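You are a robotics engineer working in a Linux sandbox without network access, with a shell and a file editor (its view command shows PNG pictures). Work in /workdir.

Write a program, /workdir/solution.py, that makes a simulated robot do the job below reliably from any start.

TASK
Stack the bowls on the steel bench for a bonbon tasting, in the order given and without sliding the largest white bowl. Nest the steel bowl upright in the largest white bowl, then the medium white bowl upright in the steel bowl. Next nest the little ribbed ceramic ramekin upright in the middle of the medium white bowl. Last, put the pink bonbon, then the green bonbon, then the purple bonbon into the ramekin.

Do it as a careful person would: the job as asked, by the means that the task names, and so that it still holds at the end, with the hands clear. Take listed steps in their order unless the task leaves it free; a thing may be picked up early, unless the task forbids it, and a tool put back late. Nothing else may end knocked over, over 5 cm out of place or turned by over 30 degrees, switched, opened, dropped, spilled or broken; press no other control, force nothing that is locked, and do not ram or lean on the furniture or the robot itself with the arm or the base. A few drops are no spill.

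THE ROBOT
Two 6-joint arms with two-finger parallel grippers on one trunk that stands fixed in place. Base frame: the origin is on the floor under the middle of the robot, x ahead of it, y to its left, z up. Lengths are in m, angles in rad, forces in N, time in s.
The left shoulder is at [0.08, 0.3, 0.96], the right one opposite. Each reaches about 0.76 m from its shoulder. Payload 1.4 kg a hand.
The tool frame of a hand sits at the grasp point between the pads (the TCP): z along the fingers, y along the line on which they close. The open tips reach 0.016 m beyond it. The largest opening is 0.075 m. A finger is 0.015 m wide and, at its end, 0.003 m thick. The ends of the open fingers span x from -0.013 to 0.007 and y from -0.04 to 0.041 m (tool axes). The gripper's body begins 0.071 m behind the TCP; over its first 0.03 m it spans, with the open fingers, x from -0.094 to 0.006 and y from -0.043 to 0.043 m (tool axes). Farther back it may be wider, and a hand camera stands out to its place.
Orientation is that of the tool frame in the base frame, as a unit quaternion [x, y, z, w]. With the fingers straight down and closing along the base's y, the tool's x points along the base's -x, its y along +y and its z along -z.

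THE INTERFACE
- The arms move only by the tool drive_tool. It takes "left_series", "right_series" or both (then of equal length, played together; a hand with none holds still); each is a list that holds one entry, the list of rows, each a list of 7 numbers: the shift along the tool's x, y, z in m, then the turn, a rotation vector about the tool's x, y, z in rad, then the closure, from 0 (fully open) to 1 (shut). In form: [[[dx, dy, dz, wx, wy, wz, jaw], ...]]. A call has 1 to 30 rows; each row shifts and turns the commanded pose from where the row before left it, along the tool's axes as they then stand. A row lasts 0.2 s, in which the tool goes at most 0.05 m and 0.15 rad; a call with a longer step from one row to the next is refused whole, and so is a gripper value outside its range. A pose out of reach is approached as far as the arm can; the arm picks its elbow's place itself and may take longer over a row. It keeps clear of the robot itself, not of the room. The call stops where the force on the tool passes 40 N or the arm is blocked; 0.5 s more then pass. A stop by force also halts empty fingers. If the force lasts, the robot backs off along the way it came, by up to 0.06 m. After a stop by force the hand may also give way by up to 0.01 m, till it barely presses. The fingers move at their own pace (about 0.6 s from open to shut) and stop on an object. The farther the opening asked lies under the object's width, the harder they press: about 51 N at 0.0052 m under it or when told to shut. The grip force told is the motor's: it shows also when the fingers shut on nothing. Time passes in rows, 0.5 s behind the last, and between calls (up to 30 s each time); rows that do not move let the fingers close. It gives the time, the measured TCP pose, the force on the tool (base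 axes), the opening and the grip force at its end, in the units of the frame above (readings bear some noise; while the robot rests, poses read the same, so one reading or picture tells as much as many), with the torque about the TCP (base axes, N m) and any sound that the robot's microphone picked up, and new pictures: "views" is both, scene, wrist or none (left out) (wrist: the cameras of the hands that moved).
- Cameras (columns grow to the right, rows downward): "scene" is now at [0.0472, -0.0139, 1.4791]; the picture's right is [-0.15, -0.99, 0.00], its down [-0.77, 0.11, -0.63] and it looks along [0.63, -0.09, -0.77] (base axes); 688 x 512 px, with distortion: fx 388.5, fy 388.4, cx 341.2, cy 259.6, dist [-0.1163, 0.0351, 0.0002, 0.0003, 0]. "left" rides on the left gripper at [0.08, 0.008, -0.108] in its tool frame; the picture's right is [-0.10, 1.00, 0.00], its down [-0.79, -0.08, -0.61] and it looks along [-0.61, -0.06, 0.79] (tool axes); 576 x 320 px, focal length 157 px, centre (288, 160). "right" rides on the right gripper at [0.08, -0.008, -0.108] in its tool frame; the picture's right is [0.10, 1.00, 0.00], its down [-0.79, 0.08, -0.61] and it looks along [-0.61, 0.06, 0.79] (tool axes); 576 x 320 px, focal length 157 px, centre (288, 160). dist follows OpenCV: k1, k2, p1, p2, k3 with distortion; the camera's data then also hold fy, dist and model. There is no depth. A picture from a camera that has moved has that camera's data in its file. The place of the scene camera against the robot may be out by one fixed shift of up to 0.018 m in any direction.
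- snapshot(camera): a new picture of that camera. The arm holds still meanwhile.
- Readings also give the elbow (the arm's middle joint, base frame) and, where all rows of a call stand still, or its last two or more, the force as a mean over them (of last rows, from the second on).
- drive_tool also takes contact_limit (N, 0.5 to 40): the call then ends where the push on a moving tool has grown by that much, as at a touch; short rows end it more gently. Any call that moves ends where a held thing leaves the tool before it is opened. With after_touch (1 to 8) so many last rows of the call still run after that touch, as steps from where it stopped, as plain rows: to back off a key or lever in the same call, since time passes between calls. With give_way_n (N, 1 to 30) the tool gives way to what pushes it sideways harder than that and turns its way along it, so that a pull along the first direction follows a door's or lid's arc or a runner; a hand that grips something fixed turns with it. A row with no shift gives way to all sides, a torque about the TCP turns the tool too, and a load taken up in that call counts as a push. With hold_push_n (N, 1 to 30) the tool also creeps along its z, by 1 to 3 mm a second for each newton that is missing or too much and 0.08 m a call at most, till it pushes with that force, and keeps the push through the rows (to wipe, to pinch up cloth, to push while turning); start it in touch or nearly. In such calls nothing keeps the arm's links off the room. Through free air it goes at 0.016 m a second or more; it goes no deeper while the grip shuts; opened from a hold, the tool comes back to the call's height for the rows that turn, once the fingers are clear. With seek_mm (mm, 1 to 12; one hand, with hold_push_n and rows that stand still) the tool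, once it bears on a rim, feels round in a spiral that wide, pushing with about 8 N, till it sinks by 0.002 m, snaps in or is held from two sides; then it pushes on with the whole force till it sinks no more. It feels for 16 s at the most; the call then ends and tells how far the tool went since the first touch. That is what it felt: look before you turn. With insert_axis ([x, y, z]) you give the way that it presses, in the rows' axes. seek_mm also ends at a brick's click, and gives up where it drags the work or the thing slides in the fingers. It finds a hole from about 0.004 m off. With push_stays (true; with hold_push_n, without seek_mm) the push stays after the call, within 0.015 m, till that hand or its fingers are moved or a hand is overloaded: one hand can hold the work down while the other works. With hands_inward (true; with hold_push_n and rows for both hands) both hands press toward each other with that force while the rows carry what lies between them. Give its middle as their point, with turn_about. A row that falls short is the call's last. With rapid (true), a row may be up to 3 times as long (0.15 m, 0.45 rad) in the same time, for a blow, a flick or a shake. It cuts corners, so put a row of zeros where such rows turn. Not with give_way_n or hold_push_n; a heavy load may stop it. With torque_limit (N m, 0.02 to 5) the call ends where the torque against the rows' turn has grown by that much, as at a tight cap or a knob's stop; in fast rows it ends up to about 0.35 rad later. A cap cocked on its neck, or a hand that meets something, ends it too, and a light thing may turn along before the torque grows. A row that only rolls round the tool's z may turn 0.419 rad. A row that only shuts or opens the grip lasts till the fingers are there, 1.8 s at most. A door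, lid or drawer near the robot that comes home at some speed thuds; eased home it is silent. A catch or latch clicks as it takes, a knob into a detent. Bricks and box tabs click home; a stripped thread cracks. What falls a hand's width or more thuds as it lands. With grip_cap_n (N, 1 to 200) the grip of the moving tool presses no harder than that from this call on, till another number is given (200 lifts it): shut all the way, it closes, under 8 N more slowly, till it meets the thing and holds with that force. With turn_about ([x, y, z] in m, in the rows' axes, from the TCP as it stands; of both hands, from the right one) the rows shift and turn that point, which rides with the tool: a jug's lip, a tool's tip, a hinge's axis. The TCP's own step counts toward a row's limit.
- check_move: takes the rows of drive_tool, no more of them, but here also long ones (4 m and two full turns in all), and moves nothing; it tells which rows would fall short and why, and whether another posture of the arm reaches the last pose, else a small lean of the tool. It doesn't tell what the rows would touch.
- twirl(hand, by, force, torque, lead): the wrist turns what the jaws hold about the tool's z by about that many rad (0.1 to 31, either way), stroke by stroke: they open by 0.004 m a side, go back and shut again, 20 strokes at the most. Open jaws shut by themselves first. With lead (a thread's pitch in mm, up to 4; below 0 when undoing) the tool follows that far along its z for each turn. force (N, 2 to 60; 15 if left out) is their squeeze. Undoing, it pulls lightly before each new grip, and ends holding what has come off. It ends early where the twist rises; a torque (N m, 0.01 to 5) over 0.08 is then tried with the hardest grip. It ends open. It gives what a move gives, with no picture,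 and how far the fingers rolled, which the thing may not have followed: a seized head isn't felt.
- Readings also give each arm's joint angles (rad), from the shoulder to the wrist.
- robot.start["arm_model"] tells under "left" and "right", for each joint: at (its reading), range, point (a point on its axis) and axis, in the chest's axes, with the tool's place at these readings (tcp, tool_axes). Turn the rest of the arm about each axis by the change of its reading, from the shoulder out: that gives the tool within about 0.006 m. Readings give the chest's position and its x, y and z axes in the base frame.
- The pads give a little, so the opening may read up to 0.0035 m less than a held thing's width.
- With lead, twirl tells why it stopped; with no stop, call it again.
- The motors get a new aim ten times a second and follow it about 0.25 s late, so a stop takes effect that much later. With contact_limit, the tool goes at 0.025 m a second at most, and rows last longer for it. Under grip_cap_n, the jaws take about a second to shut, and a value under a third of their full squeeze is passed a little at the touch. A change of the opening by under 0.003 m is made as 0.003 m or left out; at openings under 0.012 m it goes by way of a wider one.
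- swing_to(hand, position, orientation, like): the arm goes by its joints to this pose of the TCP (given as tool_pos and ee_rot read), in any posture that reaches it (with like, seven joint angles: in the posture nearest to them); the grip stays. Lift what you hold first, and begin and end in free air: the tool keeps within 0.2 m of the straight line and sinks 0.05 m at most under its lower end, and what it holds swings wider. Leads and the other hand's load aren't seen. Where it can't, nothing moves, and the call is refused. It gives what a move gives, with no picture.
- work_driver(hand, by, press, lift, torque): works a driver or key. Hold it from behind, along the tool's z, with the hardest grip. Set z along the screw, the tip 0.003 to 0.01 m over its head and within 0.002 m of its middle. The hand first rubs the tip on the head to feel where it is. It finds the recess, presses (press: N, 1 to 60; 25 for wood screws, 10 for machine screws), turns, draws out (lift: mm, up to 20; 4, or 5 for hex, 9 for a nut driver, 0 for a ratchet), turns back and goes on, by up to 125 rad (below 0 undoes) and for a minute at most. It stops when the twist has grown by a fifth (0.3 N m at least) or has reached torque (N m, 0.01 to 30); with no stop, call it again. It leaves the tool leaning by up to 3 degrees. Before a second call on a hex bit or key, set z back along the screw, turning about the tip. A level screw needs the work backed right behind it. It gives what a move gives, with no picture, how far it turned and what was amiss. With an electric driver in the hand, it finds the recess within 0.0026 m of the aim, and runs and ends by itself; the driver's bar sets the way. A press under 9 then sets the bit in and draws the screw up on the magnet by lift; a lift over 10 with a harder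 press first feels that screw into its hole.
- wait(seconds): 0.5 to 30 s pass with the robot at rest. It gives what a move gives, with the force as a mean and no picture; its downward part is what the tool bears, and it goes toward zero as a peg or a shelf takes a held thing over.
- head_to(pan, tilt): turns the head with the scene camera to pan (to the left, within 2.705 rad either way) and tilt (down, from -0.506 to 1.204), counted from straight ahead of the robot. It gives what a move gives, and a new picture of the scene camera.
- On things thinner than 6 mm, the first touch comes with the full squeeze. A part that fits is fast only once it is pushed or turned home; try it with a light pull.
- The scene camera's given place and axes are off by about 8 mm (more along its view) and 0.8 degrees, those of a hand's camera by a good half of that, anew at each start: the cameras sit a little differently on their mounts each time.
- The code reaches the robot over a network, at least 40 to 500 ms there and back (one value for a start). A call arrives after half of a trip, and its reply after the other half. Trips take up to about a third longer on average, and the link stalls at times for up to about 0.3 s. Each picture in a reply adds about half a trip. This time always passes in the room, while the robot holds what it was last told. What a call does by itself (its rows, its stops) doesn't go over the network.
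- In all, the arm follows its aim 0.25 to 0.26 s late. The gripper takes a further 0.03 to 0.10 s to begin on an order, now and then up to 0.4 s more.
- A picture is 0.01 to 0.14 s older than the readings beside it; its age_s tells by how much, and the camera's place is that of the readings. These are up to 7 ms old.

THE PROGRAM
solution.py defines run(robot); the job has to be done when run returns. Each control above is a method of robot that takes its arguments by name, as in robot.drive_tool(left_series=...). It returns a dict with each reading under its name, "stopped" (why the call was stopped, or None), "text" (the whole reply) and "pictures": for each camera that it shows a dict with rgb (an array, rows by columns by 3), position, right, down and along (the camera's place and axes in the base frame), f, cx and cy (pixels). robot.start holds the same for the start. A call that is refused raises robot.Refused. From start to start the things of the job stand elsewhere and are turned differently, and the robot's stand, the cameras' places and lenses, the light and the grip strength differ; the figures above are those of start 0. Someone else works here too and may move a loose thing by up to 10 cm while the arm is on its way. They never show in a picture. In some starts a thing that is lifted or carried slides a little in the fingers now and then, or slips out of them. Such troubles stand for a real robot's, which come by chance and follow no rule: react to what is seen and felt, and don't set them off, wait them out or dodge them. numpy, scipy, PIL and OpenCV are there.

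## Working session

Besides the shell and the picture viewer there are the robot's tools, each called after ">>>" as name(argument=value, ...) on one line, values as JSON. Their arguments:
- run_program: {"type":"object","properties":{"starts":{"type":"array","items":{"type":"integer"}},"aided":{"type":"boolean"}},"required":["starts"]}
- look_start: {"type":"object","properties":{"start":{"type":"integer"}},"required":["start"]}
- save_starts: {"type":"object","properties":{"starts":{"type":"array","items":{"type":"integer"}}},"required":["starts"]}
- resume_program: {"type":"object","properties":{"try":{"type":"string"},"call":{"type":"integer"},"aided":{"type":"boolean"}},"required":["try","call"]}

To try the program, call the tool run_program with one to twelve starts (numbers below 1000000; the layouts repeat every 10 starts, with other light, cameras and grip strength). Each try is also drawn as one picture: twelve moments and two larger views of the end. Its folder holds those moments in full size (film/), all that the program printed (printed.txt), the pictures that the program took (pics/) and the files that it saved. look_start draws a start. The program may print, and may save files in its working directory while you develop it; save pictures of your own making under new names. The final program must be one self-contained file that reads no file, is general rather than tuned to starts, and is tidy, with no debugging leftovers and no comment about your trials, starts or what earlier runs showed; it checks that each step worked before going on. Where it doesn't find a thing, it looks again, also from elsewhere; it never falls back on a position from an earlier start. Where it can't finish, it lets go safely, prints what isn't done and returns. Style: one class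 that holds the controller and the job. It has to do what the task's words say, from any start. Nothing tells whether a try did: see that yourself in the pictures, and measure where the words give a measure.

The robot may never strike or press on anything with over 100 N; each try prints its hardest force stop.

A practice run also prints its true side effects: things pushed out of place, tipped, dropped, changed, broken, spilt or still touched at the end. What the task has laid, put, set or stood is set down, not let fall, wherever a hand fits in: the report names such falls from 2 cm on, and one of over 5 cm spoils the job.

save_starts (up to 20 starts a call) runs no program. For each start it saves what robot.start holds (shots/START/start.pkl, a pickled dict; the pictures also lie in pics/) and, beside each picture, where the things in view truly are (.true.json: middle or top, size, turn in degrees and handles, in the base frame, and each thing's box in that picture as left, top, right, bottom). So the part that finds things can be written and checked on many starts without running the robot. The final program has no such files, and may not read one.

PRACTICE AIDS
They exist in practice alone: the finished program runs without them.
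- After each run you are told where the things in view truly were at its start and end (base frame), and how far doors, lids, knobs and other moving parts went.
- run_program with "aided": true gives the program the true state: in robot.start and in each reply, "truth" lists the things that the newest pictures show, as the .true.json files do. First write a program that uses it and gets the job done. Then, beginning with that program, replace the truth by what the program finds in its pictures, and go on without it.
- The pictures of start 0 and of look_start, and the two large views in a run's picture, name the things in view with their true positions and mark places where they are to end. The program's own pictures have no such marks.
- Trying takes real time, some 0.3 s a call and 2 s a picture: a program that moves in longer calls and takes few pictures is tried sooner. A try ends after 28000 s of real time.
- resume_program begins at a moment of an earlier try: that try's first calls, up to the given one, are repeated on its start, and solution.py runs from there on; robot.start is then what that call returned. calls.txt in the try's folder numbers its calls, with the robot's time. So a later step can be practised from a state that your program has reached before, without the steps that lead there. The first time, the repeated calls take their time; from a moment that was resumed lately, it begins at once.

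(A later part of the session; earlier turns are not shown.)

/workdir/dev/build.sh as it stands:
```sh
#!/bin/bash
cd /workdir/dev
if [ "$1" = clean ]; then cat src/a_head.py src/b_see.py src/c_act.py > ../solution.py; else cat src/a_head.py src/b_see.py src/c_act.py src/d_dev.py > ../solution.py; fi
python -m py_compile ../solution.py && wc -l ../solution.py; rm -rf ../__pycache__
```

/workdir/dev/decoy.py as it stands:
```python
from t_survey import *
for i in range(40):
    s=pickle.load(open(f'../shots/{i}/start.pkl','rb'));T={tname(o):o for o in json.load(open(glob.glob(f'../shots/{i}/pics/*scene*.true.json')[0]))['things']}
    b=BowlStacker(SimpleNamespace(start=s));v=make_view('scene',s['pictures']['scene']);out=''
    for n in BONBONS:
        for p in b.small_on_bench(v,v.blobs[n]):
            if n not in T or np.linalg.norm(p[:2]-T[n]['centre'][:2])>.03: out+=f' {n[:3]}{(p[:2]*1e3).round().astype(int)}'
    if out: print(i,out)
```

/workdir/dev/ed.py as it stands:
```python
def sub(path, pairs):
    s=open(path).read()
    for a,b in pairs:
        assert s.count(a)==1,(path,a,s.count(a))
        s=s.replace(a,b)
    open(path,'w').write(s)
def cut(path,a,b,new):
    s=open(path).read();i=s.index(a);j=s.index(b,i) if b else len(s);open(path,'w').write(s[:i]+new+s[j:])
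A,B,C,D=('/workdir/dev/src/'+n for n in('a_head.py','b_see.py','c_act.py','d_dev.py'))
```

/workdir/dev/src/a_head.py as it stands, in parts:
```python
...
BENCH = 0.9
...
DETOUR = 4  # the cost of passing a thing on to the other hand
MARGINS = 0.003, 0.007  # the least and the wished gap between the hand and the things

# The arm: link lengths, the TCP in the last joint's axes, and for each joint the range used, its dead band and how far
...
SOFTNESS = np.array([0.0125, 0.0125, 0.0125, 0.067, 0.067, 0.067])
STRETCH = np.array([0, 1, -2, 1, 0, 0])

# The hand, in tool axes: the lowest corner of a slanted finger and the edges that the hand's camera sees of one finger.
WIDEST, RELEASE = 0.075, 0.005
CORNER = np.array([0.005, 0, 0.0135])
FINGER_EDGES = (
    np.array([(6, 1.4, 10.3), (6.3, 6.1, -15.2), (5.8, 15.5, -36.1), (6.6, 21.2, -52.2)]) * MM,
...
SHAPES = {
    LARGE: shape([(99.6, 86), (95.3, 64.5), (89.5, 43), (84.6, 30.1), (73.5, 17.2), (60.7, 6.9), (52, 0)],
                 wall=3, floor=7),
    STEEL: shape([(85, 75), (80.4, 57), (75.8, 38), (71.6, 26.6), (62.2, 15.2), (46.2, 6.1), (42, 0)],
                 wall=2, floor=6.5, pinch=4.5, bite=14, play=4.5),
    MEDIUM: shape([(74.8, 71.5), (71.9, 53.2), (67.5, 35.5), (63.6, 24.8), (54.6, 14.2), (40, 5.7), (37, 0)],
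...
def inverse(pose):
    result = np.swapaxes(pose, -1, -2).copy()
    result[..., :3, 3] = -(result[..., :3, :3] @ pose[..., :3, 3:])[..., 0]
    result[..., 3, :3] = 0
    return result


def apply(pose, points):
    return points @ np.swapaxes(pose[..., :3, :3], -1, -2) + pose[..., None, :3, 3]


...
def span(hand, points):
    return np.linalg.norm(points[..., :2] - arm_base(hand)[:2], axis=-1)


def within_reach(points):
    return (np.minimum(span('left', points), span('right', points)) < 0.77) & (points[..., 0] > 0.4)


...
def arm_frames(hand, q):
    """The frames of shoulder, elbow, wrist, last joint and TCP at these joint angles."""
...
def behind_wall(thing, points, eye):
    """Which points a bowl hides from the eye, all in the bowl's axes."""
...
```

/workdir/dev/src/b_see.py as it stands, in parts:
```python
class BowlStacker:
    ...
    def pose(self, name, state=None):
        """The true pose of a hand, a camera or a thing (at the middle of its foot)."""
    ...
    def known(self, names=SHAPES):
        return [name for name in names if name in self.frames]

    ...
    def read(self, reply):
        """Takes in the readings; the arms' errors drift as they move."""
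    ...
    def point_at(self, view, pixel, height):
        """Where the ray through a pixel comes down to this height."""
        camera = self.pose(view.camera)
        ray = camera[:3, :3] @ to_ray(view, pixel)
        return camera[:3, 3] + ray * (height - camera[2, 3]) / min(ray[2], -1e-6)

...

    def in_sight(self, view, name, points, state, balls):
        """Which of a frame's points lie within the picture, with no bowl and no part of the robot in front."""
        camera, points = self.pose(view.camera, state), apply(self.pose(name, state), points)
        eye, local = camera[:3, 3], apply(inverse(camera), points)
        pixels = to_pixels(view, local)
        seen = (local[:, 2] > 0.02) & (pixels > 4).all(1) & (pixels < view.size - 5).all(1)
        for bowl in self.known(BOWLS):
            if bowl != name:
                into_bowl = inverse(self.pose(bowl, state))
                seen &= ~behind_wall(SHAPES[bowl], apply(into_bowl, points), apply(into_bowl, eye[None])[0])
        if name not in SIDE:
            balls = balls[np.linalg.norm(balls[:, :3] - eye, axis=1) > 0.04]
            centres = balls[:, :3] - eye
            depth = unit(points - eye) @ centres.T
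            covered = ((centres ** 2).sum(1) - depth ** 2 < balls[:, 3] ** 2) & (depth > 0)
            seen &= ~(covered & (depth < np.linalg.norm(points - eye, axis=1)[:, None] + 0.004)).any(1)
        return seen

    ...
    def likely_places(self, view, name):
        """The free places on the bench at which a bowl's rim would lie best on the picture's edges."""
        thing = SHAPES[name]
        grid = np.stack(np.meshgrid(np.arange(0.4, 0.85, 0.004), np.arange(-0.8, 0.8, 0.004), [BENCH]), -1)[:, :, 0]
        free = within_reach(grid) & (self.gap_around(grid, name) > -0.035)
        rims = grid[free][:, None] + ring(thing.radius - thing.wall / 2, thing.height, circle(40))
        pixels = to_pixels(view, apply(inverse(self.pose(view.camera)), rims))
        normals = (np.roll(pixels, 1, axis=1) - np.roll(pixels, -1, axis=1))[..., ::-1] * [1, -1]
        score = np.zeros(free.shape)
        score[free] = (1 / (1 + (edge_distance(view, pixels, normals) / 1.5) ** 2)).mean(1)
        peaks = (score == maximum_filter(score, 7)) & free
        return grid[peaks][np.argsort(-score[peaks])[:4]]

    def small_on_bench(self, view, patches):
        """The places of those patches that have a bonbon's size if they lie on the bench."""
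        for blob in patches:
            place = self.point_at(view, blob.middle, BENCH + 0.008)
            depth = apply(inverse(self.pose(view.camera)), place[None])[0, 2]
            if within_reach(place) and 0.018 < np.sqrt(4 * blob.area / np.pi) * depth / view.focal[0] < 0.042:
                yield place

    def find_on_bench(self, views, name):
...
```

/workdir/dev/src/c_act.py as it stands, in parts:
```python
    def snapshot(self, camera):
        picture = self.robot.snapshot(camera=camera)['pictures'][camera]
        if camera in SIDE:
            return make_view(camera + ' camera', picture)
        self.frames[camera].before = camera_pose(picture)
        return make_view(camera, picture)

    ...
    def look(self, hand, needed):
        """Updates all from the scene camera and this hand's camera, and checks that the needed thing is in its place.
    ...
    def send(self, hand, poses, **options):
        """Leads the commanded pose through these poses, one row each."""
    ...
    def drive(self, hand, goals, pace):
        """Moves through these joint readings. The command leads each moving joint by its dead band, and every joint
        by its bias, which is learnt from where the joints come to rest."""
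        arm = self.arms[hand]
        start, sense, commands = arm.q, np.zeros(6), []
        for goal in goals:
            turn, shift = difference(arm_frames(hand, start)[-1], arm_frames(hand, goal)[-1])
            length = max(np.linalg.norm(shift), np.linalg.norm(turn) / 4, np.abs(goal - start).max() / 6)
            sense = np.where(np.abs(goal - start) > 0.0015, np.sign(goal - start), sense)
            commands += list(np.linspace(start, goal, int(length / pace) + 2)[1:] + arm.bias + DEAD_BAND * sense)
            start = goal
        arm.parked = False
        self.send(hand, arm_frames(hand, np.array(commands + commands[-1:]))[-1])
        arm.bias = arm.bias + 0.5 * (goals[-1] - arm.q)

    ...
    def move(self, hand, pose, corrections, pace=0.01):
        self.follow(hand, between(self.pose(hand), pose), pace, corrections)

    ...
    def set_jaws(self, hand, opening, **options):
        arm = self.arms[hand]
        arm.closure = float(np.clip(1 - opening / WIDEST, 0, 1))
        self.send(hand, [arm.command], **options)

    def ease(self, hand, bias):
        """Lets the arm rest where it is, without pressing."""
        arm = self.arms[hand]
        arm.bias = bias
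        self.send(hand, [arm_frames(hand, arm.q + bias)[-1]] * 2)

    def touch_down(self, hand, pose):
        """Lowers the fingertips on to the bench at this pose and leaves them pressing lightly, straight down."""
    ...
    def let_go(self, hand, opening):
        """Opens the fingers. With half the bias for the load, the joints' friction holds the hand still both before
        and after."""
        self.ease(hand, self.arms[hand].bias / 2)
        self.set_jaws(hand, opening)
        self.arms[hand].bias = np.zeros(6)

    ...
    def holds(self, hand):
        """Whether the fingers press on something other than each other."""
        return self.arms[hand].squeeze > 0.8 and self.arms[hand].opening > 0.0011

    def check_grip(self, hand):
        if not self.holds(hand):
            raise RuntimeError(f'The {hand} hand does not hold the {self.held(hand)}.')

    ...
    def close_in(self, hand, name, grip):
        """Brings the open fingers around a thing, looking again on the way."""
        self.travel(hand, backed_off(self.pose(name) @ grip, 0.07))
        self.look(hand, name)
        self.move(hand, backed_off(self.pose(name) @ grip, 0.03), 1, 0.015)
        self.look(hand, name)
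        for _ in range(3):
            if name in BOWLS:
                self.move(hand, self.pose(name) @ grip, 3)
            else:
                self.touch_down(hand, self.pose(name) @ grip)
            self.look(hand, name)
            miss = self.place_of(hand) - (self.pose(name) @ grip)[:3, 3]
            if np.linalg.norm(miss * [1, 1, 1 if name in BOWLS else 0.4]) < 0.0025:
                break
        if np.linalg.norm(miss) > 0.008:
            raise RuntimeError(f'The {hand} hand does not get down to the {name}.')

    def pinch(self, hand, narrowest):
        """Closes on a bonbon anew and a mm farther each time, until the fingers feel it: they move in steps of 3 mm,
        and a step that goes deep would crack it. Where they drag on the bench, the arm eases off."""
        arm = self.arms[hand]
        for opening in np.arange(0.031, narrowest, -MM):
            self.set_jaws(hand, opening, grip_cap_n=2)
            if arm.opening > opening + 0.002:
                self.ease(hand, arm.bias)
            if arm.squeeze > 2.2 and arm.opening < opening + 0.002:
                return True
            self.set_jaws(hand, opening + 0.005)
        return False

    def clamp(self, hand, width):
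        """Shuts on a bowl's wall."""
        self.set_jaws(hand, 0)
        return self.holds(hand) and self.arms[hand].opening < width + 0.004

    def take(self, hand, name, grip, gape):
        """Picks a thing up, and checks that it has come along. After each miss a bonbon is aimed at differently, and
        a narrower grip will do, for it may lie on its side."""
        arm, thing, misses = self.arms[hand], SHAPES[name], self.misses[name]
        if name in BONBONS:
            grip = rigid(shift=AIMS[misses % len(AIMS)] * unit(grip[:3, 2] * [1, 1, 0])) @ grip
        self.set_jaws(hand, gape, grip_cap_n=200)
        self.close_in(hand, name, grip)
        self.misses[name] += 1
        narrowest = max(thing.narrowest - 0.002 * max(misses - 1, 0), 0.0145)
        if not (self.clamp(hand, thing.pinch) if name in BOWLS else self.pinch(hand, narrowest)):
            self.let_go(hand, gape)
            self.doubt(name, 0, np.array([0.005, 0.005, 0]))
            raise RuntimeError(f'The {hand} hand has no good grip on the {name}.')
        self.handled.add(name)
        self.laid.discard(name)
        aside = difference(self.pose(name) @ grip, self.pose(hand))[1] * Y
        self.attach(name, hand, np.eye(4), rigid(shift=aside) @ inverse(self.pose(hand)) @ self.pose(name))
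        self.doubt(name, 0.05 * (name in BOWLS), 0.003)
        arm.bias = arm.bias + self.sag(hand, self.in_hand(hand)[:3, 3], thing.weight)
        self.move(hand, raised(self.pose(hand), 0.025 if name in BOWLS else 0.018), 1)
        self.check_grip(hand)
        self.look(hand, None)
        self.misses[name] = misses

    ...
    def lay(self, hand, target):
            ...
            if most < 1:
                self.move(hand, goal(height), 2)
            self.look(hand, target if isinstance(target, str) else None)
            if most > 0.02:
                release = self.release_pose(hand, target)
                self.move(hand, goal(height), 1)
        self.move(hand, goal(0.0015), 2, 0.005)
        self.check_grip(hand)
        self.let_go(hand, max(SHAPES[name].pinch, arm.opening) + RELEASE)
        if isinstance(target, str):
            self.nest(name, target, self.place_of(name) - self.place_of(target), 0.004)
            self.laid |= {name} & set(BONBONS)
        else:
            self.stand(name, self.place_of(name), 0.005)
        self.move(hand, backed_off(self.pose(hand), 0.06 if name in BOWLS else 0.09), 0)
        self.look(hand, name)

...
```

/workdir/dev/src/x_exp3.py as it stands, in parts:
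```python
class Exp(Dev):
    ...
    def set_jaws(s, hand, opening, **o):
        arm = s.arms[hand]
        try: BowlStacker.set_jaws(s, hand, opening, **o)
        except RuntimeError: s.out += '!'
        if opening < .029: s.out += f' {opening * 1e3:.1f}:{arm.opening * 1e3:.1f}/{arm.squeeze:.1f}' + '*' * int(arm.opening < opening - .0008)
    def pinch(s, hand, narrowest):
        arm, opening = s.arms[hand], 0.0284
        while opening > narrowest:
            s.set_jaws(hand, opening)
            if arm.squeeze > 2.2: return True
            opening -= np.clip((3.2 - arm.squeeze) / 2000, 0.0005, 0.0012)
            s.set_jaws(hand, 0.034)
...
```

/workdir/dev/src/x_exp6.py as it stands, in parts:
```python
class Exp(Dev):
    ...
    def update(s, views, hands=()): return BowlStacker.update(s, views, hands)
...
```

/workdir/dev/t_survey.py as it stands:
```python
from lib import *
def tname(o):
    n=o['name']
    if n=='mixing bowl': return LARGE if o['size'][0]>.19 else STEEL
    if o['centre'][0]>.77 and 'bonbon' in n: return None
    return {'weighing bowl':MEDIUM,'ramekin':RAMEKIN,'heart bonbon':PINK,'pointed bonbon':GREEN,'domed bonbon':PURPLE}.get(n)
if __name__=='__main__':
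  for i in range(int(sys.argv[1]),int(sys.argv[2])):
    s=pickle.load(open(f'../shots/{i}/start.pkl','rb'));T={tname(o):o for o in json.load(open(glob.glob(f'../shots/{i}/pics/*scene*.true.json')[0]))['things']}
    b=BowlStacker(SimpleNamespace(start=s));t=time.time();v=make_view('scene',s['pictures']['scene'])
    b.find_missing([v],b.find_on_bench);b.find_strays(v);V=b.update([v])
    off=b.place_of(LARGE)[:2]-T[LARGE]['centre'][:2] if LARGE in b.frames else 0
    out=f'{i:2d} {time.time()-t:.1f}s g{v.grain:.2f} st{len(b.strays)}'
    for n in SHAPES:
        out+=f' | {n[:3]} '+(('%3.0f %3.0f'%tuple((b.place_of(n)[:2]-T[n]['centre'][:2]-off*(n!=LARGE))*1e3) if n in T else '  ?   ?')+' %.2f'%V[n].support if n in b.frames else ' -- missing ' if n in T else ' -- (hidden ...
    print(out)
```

```bash
cd /workdir/dev; cp -r src src_v4; python - <<'E'
from ed import *
sub(A,[('''def within_reach(points):
    return (np.minimum(span('left', points), span('right', points)) < 0.77) & (points[..., 0] > 0.4)
''','''def within_reach(points, reach):
    return (np.minimum(span('left', points), span('right', points)) < reach) & (points[..., 0] > 0.4)
'''),
("MARGINS = 0.003, 0.007  # the least and the wished gap between the hand and the things\n",
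 "MARGINS = 0.003, 0.007  # the least and the wished gap between the hand and the things\n"
 "BOWL_REACH, BONBON_REACH = 0.77, 0.72  # how far from an arm's base these things can stand and still be taken\n"),
("STRETCH = np.array([0, 1, -2, 1, 0, 0])\n","STRETCH = np.array([0, 1, -2, 1, 0, 0])\nMOST_BIAS = 0.06\n"),
("WIDEST, RELEASE = 0.075, 0.005\n","WIDEST, RELEASE = 0.075, 0.005\nPAD_STIFFNESS = 3500\n"),
])
sub(B,[("free = within_reach(grid) &","free = within_reach(grid, BOWL_REACH) &"),
('''        """The places of those patches that have a bonbon's size if they lie on the bench."""
        for blob in patches:
            place = self.point_at(view, blob.middle, BENCH + 0.008)
            depth = apply(inverse(self.pose(view.camera)), place[None])[0, 2]
            if within_reach(place) and 0.018 < np.sqrt(4 * blob.area / np.pi) * depth / view.focal[0] < 0.042:
                yield place
''','''        """The places of those patches that can be a bonbon on the bench, by their size and by the bowls around."""
        for blob in patches:
            place = self.point_at(view, blob.middle, BENCH + 0.008)
            depth = apply(inverse(self.pose(view.camera)), place[None])[0, 2]
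            width = np.sqrt(4 * blob.area / np.pi) * depth / view.focal[0]
            if within_reach(place, BONBON_REACH) and 0.018 < width < 0.042:
                if not self.behind_bowls(view, None, place[None] + 0.01 * Z, self.state)[0]:
                    yield place
'''),
('''    def in_sight(self, view, name, points, state, balls):''','''    def behind_bowls(self, view, name, points, state):
        """Which of these points a bowl other than the named one hides."""
        eye, hidden = self.pose(view.camera, state)[:3, 3], np.zeros(len(points), bool)
        for bowl in set(self.known(BOWLS)) - {name}:
            into_bowl = inverse(self.pose(bowl, state))
            hidden |= behind_wall(SHAPES[bowl], apply(into_bowl, points), apply(into_bowl, eye[None])[0])
        return hidden

    def in_sight(self, view, name, points, state, balls):'''),
('''        for bowl in self.known(BOWLS):
            if bowl != name:
                into_bowl = inverse(self.pose(bowl, state))
                seen &= ~behind_wall(SHAPES[bowl], apply(into_bowl, points), apply(into_bowl, eye[None])[0])
''','''        seen &= ~self.behind_bowls(view, name, points, state)
'''),
])
sub(C,[("arm.bias = arm.bias + 0.5 * (goals[-1] - arm.q)","arm.bias = np.clip(arm.bias + 0.5 * (goals[-1] - arm.q), -MOST_BIAS, MOST_BIAS)"),
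('''        arm.closure = float(np.clip(1 - opening / WIDEST, 0, 1))
        self.send(hand, [arm.command], **options)
''','''        arm.closure = float(np.clip(1 - opening / WIDEST, 0, 1))
        reply = self.robot.drive_tool(views='none', **{hand + '_series': [[[0] * 6 + [arm.closure]]]}, **options)
        self.read(reply)
        if reply['stopped']:
            arm.command = arm_frames(hand, arm.q)[-1]
'''),
('''        """Whether the fingers press on something other than each other."""
        return self.arms[hand].squeeze > 0.8 and self.arms[hand].opening > 0.0011
''','''        """Whether the fingers press on something other than each other; a faint reading is taken once more."""
        arm = self.arms[hand]
        if arm.squeeze < 0.45:
            self.read(self.robot.wait(seconds=0.5))
        return arm.squeeze >= 0.45 and arm.opening > 0.0011
'''),
('''            self.look(hand, name)
            miss = self''','''            self.look(hand, name if name in BOWLS else None)
            miss = self'''),
('''        self.check_grip(hand)
        self.let_go(hand, max(''','''        self.let_go(hand, max('''),
])
cut(C,"    def pinch(","    def clamp(",'''    def pinch(self, hand, narrowest):
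        """Closes on a bonbon anew and a little farther each time, until the grip is firm. At a touch the fingers may
        go 3 mm past their aim, so the aim stays close to the width last felt. Where they drag on the bench, the arm
        eases off."""
        arm, opening = self.arms[hand], 0.031
        while opening > narrowest:
            self.set_jaws(hand, opening, grip_cap_n=2)
            width = arm.opening + arm.squeeze / PAD_STIFFNESS
            if arm.opening > opening + 0.0015:
                self.ease(hand, arm.bias)
            elif arm.squeeze > 2.2:
                return True
            opening = min(opening - 0.0003, width - 0.0014)
            self.set_jaws(hand, opening + 0.006)
        return False

''')
E
python decoy.py; python t_survey.py 0 40 | awk '/missing/{print}' | head
```

```text
0  pin[ 517 -184]
21  gre[536 129] pur[595 120]
37  pin[ 546 -184] pur[535 126]
 0 1.7s g0.69 st0 | lar -20  11 0.89 | ste  -2   0 0.92 | med   0   1 0.91 | ram  -- missing  | pin  -2  -2 1.00 | gre  -3  -1 1.00 | pur  -1   1 1.00
 1 1.6s g0.73 st0 | lar -10  21 0.97 | ste  -1  -0 0.85 | med  -2   0 0.91 | ram  -- missing  | pin   1   1 1.00 | gre  -1  -0 1.00 | pur  -2  -1 1.00
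 2 1.5s g0.55 st0 | lar  -5 -11 0.95 | ste  -7   0 0.71 | med   3  -1 0.87 | ram   6   1 0.88 | pin  -- missing  | gre   3   1 1.00 | pur   1   0 1.00
 3 1.5s g0.53 st0 | lar  -1   3 0.98 | ste  -1  -0 0.87 | med  -1   1 0.93 | ram  -- missing  | pin  -2  -3 1.00 | gre  -1   1 1.00 | pur  -3   0 1.00
 5 1.6s g0.81 st0 | lar  -3 -11 0.95 | ste  -0  -0 0.82 | med   0  -0 0.89 | ram   1  -0 0.95 | pin  -3  -3 1.00 | gre  -- missing  | pur  -2  -1 1.00
 6 1.6s g0.77 st0 | lar  -9   9 0.97 | ste   6   1 0.78 | med  -7   1 0.88 | ram  -- missing  | pin   2  -0 1.00 | gre  -5  -3 1.00 | pur  -6  -4 1.00
 8 2.8s g0.70 st1 | lar  10   0 0.95 | ste  -5  -1 0.86 | med   3  -1 0.91 | ram   8   1 0.86 | pin   0   1 1.00 | gre  -- missing  | pur   2   1 1.00
 9 1.5s g0.69 st0 | lar  10   9 0.91 | ste  -2   2 0.87 | med   0  -0 0.90 | ram  -- missing  | pin  -1  -2 1.00 | gre   0   0 1.00 | pur  -2  -0 1.00
10 1.5s g0.42 st0 | lar -15   6 0.98 | ste   2  -1 0.84 | med  -2   0 0.95 | ram  -- missing  | pin   0  -2 1.00 | gre  -3   1 1.00 | pur  -4  -1 1.00
11 1.7s g0.55 st0 | lar  -6  15 0.98 | ste  -4   0 0.78 | med   0   1 0.89 | ram  -- missing  | pin   0   2 1.00 | gre   1   0 1.00 | pur  -0   0 1.00
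```

```bash
cd /workdir/dev; python - <<'E'
from ed import *
sub(C,[('''                self.move(hand, self.pose(name) @ grip, 3)
            else:
                self.touch_down(hand, self.pose(name) @ grip)
            self.look(hand, name if name in BOWLS else None)
''','''                self.move(hand, self.pose(name) @ grip, 3)
                self.look(hand, name)
            else:
                self.touch_down(hand, self.pose(name) @ grip)
                self.update([self.snapshot('scene'), self.snapshot(hand)])
'''),
('''        """Brings the open fingers around a thing, looking again on the way."""''',
'''        """Brings the open fingers around a thing, looking again on the way. A bonbon between the fingers lies in
        their shadow, so there it need not be seen."""'''),
])
E
./build.sh
```

```text
1469 ../solution.py
```

>>> run_program(starts=[10,11,12,13,14,15,16,17,18,19], aided=true)

```text
start 10: the program ran to its end; ended at 436 s after 299 calls; force stops 0; side effects: none; picture: runs/029_start10/film.png
truly, at the start (base frame, m): mixing bowl middle [0.594, -0.348, 0.938], turned 139.0 degrees; mixing bowl middle [0.581, -0.038, 0.943], turned -171.0 degrees; weighing bowl middle [0.64, 0.16, 0.935], turned 0.0 degrees; ramekin middle [0.61, 0.351, 0.923], turned 132.0 degrees; heart bonbon middle [0.544, -0.197, 0.907], turned -180.0 degrees; pointed bonbon middle [0.531, 0.236, 0.912], turned -146.0 degrees; domed bonbon middle [0.517, 0.135, 0.909], turned -129.0 degrees; round bonbon middle [0.6, 0.48, 0.91], turned 0.0 degrees; domed bonbon middle [0.829, 0.385, 0.913], turned -100.0 degrees; open gift box middle [0.84, 0.23, 0.916], turned -90.0 degrees
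truly, at the end (base frame, m): mixing bowl middle [0.583, -0.04, 0.945], turned 174.0 degrees; mixing bowl middle [0.581, -0.037, 0.943], turned -172.0 degrees; weighing bowl middle [0.586, -0.037, 0.949], turned -28.0 degrees; ramekin middle [0.585, -0.038, 0.944], turned 105.0 degrees; heart bonbon middle [0.593, -0.016, 0.936], turned 167.0 degrees; pointed bonbon middle [0.602, -0.051, 0.941], turned -136.0 degrees; domed bonbon middle [0.573, -0.043, 0.938], turned -92.0 degrees; round bonbon middle [0.6, 0.48, 0.91], turned 0.0 degrees

start 11: the program ran to its end; ended at 965 s after 736 calls; force stops 0; side effects: bonbon rose broken; picture: runs/029_start11/film.png
truly, at the start (base frame, m): mixing bowl middle [0.711, -0.399, 0.938], turned -163.0 degrees; mixing bowl middle [0.69, -0.06, 0.943], turned 0.0 degrees; weighing bowl middle [0.746, 0.182, 0.935], turned 87.0 degrees; ramekin middle [0.657, 0.369, 0.923], turned -126.0 degrees; heart bonbon middle [0.59, -0.182, 0.907], turned 0.0 degrees; pointed bonbon middle [0.566, 0.141, 0.912], turned -48.0 degrees; domed bonbon middle [0.627, 0.132, 0.909], turned 29.0 degrees; round bonbon middle [0.65, 0.48, 0.91], turned 0.0 degrees
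truly, at the end (base frame, m): mixing bowl middle [0.689, -0.065, 0.945], turned -151.0 degrees; mixing bowl middle [0.687, -0.059, 0.943], turned -1.0 degrees; weighing bowl middle [0.689, -0.06, 0.949], turned 74.0 degrees; ramekin middle [0.69, -0.06, 0.944], turned -123.0 degrees; heart bonbon middle [0.704, -0.048, 0.936], turned -37.0 degrees; pointed bonbon middle [0.695, -0.081, 0.939], turned -143.0 degrees; domed bonbon middle [0.677, -0.042, 0.939], turned 129.0 degrees; round bonbon middle [0.65, 0.48, 0.91], turned 0.0 degrees
truly, parts that move: bench scale tare button slides from 0 (shut) to 2 (open) mm: -0 at the start, -0 to -0 on the way, -0 at the end

start 12: the program ran to its end; ended at 516 s after 364 calls; force stops 0; side effects: none; picture: runs/029_start12/film.png
truly, at the start (base frame, m): mixing bowl middle [0.687, -0.357, 0.938], turned 92.0 degrees; mixing bowl middle [0.64, -0.06, 0.943], turned 0.0 degrees; weighing bowl middle [0.685, 0.137, 0.935], turned -83.0 degrees; ramekin middle [0.565, 0.283, 0.923], turned 87.0 degrees; heart bonbon middle [0.515, -0.287, 0.907], turned -93.0 degrees; pointed bonbon middle [0.516, 0.179, 0.912], turned 179.0 degrees; domed bonbon middle [0.527, 0.072, 0.909], turned 162.0 degrees; round bonbon middle [0.6, 0.48, 0.91], turned 0.0 degrees; domed bonbon middle [0.829, 0.385, 0.913], turned -100.0 degrees; open gift box middle [0.84, 0.23, 0.916], turned -90.0 degrees
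truly, at the end (base frame, m): mixing bowl middle [0.638, -0.062, 0.945], turned 122.0 degrees; mixing bowl middle [0.638, -0.06, 0.943], turned -1.0 degrees; weighing bowl middle [0.641, -0.062, 0.949], turned -109.0 degrees; ramekin middle [0.642, -0.061, 0.944], turned 68.0 degrees; heart bonbon middle [0.655, -0.066, 0.936], turned -131.0 degrees; pointed bonbon middle [0.648, -0.04, 0.941], turned -155.0 degrees; domed bonbon middle [0.632, -0.064, 0.946], turned 108.0 degrees; round bonbon middle [0.6, 0.48, 0.91], turned 0.0 degrees

start 13: the program ran to its end; ended at 430 s after 325 calls; force stops 0; side effects: none; picture: runs/029_start13/film.png
truly, at the start (base frame, m): mixing bowl middle [0.675, -0.392, 0.938], turned 83.0 degrees; mixing bowl middle [0.584, -0.062, 0.943], turned 102.0 degrees; weighing bowl middle [0.64, 0.16, 0.935], turned 0.0 degrees; ramekin middle [0.587, 0.397, 0.923], turned -20.0 degrees; heart bonbon middle [0.601, -0.262, 0.907], turned 163.0 degrees; pointed bonbon middle [0.599, 0.286, 0.912], turned 10.0 degrees; domed bonbon middle [0.518, 0.139, 0.909], turned 81.0 degrees; round bonbon middle [0.6, 0.48, 0.91], turned 0.0 degrees; domed bonbon middle [0.829, 0.385, 0.913], turned -100.0 degrees
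truly, at the end (base frame, m): mixing bowl middle [0.58, -0.062, 0.945], turned 124.0 degrees; mixing bowl middle [0.582, -0.063, 0.943], turned 102.0 degrees; weighing bowl middle [0.578, -0.064, 0.949], turned -27.0 degrees; ramekin middle [0.577, -0.063, 0.944], turned -54.0 degrees; heart bonbon middle [0.586, -0.04, 0.936], turned 176.0 degrees; pointed bonbon middle [0.596, -0.072, 0.941], turned 10.0 degrees; domed bonbon middle [0.569, -0.065, 0.946], turned 50.0 degrees; round bonbon middle [0.6, 0.48, 0.91], turned 0.0 degrees

start 14: the program ran to its end; ended at 706 s after 432 calls; force stops 0; side effects: none; picture: runs/029_start14/film.png
truly, at the start (base frame, m): mixing bowl middle [0.625, -0.5, 0.938], turned 163.0 degrees; mixing bowl middle [0.64, -0.16, 0.943], turned 0.0 degrees; weighing bowl middle [0.668, 0.123, 0.935], turned 118.0 degrees; ramekin middle [0.7, 0.347, 0.923], turned -85.0 degrees; heart bonbon middle [0.521, -0.322, 0.907], turned 30.0 degrees; pointed bonbon middle [0.526, 0.072, 0.912], turned 126.0 degrees; domed bonbon middle [0.616, -0.02, 0.909], turned 172.0 degrees; domed bonbon middle [0.829, 0.285, 0.913], turned -100.0 degrees; domed bonbon middle [0.828, 0.347, 0.913], turned -105.0 degrees; domed bonbon middle [0.826, 0.411, 0.913], turned -92.0 degrees
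truly, at the end (base frame, m): mixing bowl middle [0.638, -0.164, 0.945], turned -160.0 degrees; mixing bowl middle [0.637, -0.165, 0.943], turned 1.0 degrees; weighing bowl middle [0.633, -0.165, 0.949], turned 135.0 degrees; ramekin middle [0.632, -0.166, 0.944], turned -124.0 degrees; heart bonbon middle [0.643, -0.154, 0.936], turned 42.0 degrees; pointed bonbon middle [0.642, -0.179, 0.941], turned 29.0 degrees; domed bonbon middle [0.614, -0.164, 0.945], turned 171.0 degrees; round bonbon middle [0.6, 0.38, 0.91], turned 0.0 degrees

start 15: the program ran to its end; ended at 804 s after 485 calls; force stops 0; side effects: none; picture: runs/029_start15/film.png
truly, at the start (base frame, m): mixing bowl middle [0.582, -0.401, 0.938], turned -88.0 degrees; mixing bowl middle [0.64, -0.11, 0.943], turned 0.0 degrees; weighing bowl middle [0.67, 0.11, 0.935], turned -167.0 degrees; ramekin middle [0.678, 0.277, 0.923], turned 56.0 degrees; heart bonbon middle [0.531, -0.272, 0.907], turned 165.0 degrees; pointed bonbon middle [0.545, 0.321, 0.912], turned 10.0 degrees; domed bonbon middle [0.533, 0.119, 0.909], turned -101.0 degrees; round bonbon middle [0.6, 0.43, 0.91], turned 0.0 degrees; domed bonbon middle [0.829, 0.335, 0.913], turned -100.0 degrees; domed bonbon middle [0.828, 0.397, 0.913], turned -105.0 degrees
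truly, at the end (base frame, m): mixing bowl middle [0.643, -0.109, 0.945], turned -50.0 degrees; mixing bowl middle [0.639, -0.11, 0.943], turned 0.0 degrees; weighing bowl middle [0.647, -0.108, 0.949], turned 170.0 degrees; ramekin middle [0.647, -0.108, 0.944], turned -15.0 degrees; heart bonbon middle [0.665, -0.11, 0.936], turned 75.0 degrees; pointed bonbon middle [0.65, -0.088, 0.947], turned -40.0 degrees; domed bonbon middle [0.629, -0.111, 0.938], turned -135.0 degrees; round bonbon middle [0.6, 0.43, 0.91], turned 0.0 degrees
truly, parts that move: bench scale tare button slides from 0 (shut) to 2 (open) mm: -0 at the start, -0 to -0 on the way, -0 at the end

start 16: the program ran to its end; ended at 413 s after 291 calls; force stops 0; side effects: none; picture: runs/029_start16/film.png
truly, at the start (base frame, m): mixing bowl middle [0.677, -0.273, 0.938], turned -109.0 degrees; mixing bowl middle [0.64, -0.01, 0.943], turned 0.0 degrees; weighing bowl middle [0.67, 0.207, 0.935], turned 66.0 degrees; ramekin middle [0.61, 0.399, 0.923], turned 179.0 degrees; heart bonbon middle [0.633, -0.135, 0.907], turned 0.0 degrees; pointed bonbon middle [0.513, 0.17, 0.912], turned 179.0 degrees; domed bonbon middle [0.525, 0.124, 0.909], turned -177.0 degrees; round bonbon middle [0.6, 0.53, 0.91], turned 0.0 degrees; open gift box middle [0.84, 0.28, 0.916], turned -90.0 degrees
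truly, at the end (base frame, m): mixing bowl middle [0.641, -0.013, 0.945], turned -92.0 degrees; mixing bowl middle [0.64, -0.01, 0.943], turned 0.0 degrees; weighing bowl middle [0.64, -0.009, 0.949], turned 37.0 degrees; ramekin middle [0.64, -0.008, 0.944], turned 152.0 degrees; heart bonbon middle [0.655, 0.003, 0.936], turned -10.0 degrees; pointed bonbon middle [0.654, -0.026, 0.947], turned -143.0 degrees; domed bonbon middle [0.625, -0.013, 0.938], turned -121.0 degrees; round bonbon middle [0.6, 0.53, 0.91], turned 0.0 degrees

start 17: the program ran to its end; ended at 435 s after 308 calls; force stops 0; side effects: none; picture: runs/029_start17/film.png
truly, at the start (base frame, m): mixing bowl middle [0.707, -0.208, 0.938], turned -89.0 degrees; mixing bowl middle [0.69, -0.01, 0.943], turned 0.0 degrees; weighing bowl middle [0.722, 0.205, 0.935], turned -177.0 degrees; ramekin middle [0.74, 0.437, 0.923], turned -65.0 degrees; heart bonbon middle [0.575, -0.195, 0.907], turned 100.0 degrees; pointed bonbon middle [0.588, 0.367, 0.912], turned 32.0 degrees; domed bonbon middle [0.565, 0.123, 0.909], turned -16.0 degrees; round bonbon middle [0.65, 0.53, 0.91], turned 0.0 degrees
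truly, at the end (base frame, m): mixing bowl middle [0.689, -0.014, 0.945], turned -75.0 degrees; mixing bowl middle [0.688, -0.01, 0.943], turned -1.0 degrees; weighing bowl middle [0.688, -0.011, 0.949], turned 166.0 degrees; ramekin middle [0.689, -0.011, 0.944], turned -104.0 degrees; heart bonbon middle [0.704, -0.002, 0.936], turned 47.0 degrees; pointed bonbon middle [0.701, -0.03, 0.939], turned -7.0 degrees

start 18: the program ran to its end; ended at 760 s after 514 calls; force stops 0; side effects: bonbon pistachio broken; picture: runs/029_start18/film.png
truly, at the start (base frame, m): mixing bowl middle [0.722, -0.327, 0.938], turned -11.0 degrees; mixing bowl middle [0.647, -0.088, 0.943], turned 173.0 degrees; weighing bowl middle [0.713, 0.152, 0.935], turned -87.0 degrees; ramekin middle [0.682, 0.343, 0.923], turned 148.0 degrees; heart bonbon middle [0.562, -0.251, 0.907], turned -98.0 degrees; pointed bonbon middle [0.568, 0.348, 0.912], turned -4.0 degrees; domed bonbon middle [0.598, 0.166, 0.909], turned -124.0 degrees; round bonbon middle [0.65, 0.48, 0.91], turned 0.0 degrees
truly, at the end (base frame, m): mixing bowl middle [0.649, -0.09, 0.945], turned 9.0 degrees; mixing bowl middle [0.646, -0.088, 0.943], turned 173.0 degrees; weighing bowl middle [0.649, -0.088, 0.949], turned -110.0 degrees; ramekin middle [0.65, -0.088, 0.944], turned 146.0 degrees; heart bonbon middle [0.669, -0.094, 0.936], turned -170.0 degrees; pointed bonbon middle [0.662, -0.066, 0.947], turned -1.0 degrees; domed bonbon middle [0.634, -0.093, 0.938], turned -150.0 degrees; round bonbon middle [0.65, 0.48, 0.91], turned 0.0 degrees

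start 19: the program ran to its end; ended at 581 s after 430 calls; force stops 0; side effects: none; picture: runs/029_start19/film.png
truly, at the start (base frame, m): mixing bowl middle [0.648, -0.429, 0.938], turned -72.0 degrees; mixing bowl middle [0.64, -0.11, 0.943], turned 0.0 degrees; weighing bowl middle [0.64, 0.11, 0.935], turned 0.0 degrees; ramekin middle [0.567, 0.324, 0.923], turned 75.0 degrees; heart bonbon middle [0.524, -0.238, 0.907], turned 177.0 degrees; pointed bonbon middle [0.634, 0.218, 0.912], turned -79.0 degrees; domed bonbon middle [0.517, 0.081, 0.909], turned -146.0 degrees; round bonbon middle [0.6, 0.43, 0.91], turned 0.0 degrees; domed bonbon middle [0.829, 0.335, 0.913], turned -100.0 degrees; domed bonbon middle [0.828, 0.397, 0.913], turned -105.0 degrees
truly, at the end (base frame, m): mixing bowl middle [0.641, -0.114, 0.945], turned -37.0 degrees; mixing bowl middle [0.638, -0.111, 0.943], turned -1.0 degrees; weighing bowl middle [0.639, -0.11, 0.949], turned -19.0 degrees; ramekin middle [0.638, -0.11, 0.944], turned 29.0 degrees; heart bonbon middle [0.649, -0.088, 0.936], turned -176.0 degrees; pointed bonbon middle [0.656, -0.123, 0.941], turned 163.0 degrees; domed bonbon middle [0.626, -0.109, 0.945], turned -162.0 degrees; round bonbon middle [0.6, 0.43, 0.91], turned 0.0 degrees
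```

```bash
cd /workdir/dev; python summ.py 29
```

```text
S10: | f3 ste.r46 o2.4 h0t0 | f12 med.l60 o4.3 h1t0 | f21 ram.l48 o6.2 h4t0 | f29 pin.r48 {The pink is not seen where it was expected.} | f33 pin.r44 o30.2/9.7 !!169 SLIP h3t0 | f41 gre.l44 o28.6/2.4 h13t7 | f50 pur.l24 o27.3/3.4 h21t21 {The purple is not seen where it was expected.} PEERin_bowls {real 1145 cpu 68 robot 436}
S11: | f3 ste.r57 o4.4 h4t0 LAR-3+1@f10 | f12 med.l64 o4.8 h9t3 | f20 ram.l60 o5.8 h18t6 | f28 pin.r48 !!164 SLIP !!172 SLIP o21.6/6.2 h20t14 | f36 gre.l44 o28.2/3.2 >bench h0t0 | f44 gre.r48 o26.5/4.9 h29t14 | f52 pur.l32 o30.6/0.1 {The left has no good grip on the purple.} | f56 pur.l32 o30.4/0.1 {The left has no good grip on the purple.} | f60 pur.l36 o29.2/0.1 {The left has no good grip on the purple.} | f64 pur.l36 !!418 SLIP o25.9/0.0 {The left has no good grip on the purple.} | f68 pur.l36 o21.2/3.5 {The left does not hold the purple.} | f73 pur.l36 o21.8/0.1 {The left has no good grip on the purple.} | f77 pur.l36 !!543 SLIP | f81 pur.l40 o20.5/0.0 {The left has no good grip on the purple.} | f85 pur.l44 o20.6/0.1 {The left has no good grip on the purple.} | f89 pur.l44 o24.2/2.5 >bench h0t0 | f97 pur.r44 o27.4/2.3 h28t14 {real 2463 cpu 107 robot 965}
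S12: | f3 ste.r57 o4.1 h5t0 | f12 med.l64 o4.7 h4t0 | f20 ram.l56 o5.9 h9t0 | f28 pin.r48 o27.2/2.6 h10t0 | f36 gre.r48 o28.6/2.3 h15t7 | f44 pur.r36 {The purple is not seen where it was expected.} | f48 pur.l32 o30.4/0.0 {The left has no good grip on the purple.} | f52 pur.l32 !!290 SLIP o25.9/6.1 >bench h0t0 | f60 pur.r36 !!333 SLIP o27.5/4.4 !!338 SLIP h26t7 {real 1376 cpu 75 robot 516}
S13: | f3 ste.r50 o2.5 h2t0 LAR-2-1@f10 | f12 med.l56 o4.7 h5t0 | f21 ram.l52 o6.3 h6t0 | f29 pin.r48 o28.0/3.2 h4t0 | f37 gre.l40 o28.3/3.6 h12t14 | f45 pur.r40 !!257 SLIP o26.0/6.2 !!258 SLIP | f50 pur.r44 o27.2/2.6 h18t10 {real 1141 cpu 66 robot 430}
S14: | f3 ste.r50 o3.5 h2t0 LAR-3+0@f10 | f12 med.l64 o4.6 h12t6 | f20 ram.l60 o6.4 >bench h0t0 | f28 ram.r60 o7.8 h11t0 | f36 pin.r44 !!194 SLIP o28.1/3.9 h6t7 | f44 gre.r48 o28.1/2.9 h16t0 | f52 pur.r48 o31.5/0.1 {The right has no good grip on the purple.} | f56 pur.r48 LAR-1-2@f60 o31.5/0.1 {The right has no good grip on the purple.} LAR+1-3@f61 | f62 pur.r48n o27.6/0.3 {The right has no good grip on the purple.} | f66 pur.r48n o24.4/3.1 h18t10 PEERin_bowls {real 1885 cpu 73 robot 705}
S15: | f3 ste.r53 o2.4 h3t0 | f12 med.l64 o4.8 h3t0 | f21 ram.l60 o6.5 >bench h0t0 | f29 ram.r48 o6.1 h5t0 | f37 pin.r48 o29.9/2.8 !!197 SLIP h6t0 | f43 pin.r44 o29.2/3.2 h9t7 | f51 gre.l44 o28.2/4.6 >bench h0t0 | f59 gre.r44 !!315 SLIP o31.3/0.0 {The right has no good grip on the green.} | f63 gre.r44 o27.9/2.6 h18t14 | f71 pur.l32 o27.2/2.7 >bench h0t0 | f79 pur.r36 o27.9/2.4 h20t7 {The purple is not seen where it was expected.} PEERin_bowls {real 2140 cpu 83 robot 804}
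S16: | f3 ste.r53 o2.4 h0t0 | f12 med.l64 o5.5 h4t0 | f21 ram.l52 o5.9 h7t0 | f29 pin.r48 o26.4/5.8 h13t7 | f37 gre.l48 o26.2/5.9 h17t7 | f45 pur.l28 !!254 SLIP o26.6/4.6 h28t21 {The purple is not seen where it was expected.} PEERin_bowls {real 1086 cpu 59 robot 413}
S17: | f3 ste.r61 o3.7 h6t0 | f12 med.l64 o2.3 h0t0 | f21 ram.l60 o6.7 h14t3 | f29 pin.r48 o27.7/2.7 h21t14 | f37 gre.l48 o27.4/2.9 h31t21 | f45 pur.r48 !!265 SLIP o26.4/5.6 h28t7 {The purple is not seen where it was expected.} PEERin_bowls {real 1130 cpu 46 robot 435}
S18: | f3 ste.r53 o4.8 h4t0 | f12 med.l64 o4.2 h4t0 | f20 ram.l60 o5.7 h10t3 | f30 pin.r48 !!166 SLIP o27.6/5.8 h14t7 | f38 gre.l44 !!218 SLIP o31.2/0.0 {The left has no good grip on the green.} | f43 gre.l44 o31.2/0.0 {The left has no good grip on the green.} | f47 gre.l44 o22.5/4.5 >bench h0t0 | f55 gre.r48 o27.3/3.0 h19t7 | f64 pur.l32 !!391 SLIP o31.8/0.0 {The left has no good grip on the purple.} | f68 pur.l32 o26.4/2.6 >bench h0t0 | f76 pur.r40 o27.0/2.6 h24t7 {The purple is not seen where it was expected.} PEERin_bowls {real 2009 cpu 82 robot 760}
S19: | f3 ste.r57 o3.8 h4t0 LAR-2-1@f10 | f12 med.l64 o4.3 h3t0 | f21 ram.l60 o6.7 >bench h2t0 | f29 ram.r48 o5.2 h3t0 | f37 pin.r44 o26.7/2.4 h9t7 | f45 gre.l44 o27.5/4.0 >bench h0t0 | f53 gre.r48 o27.0/3.7 h18t7 | f62 pur.l32 o27.3/3.0 >bench h0t0 | f70 pur.r32 o27.5/2.4 h16t7 {real 1570 cpu 75 robot 580}
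```

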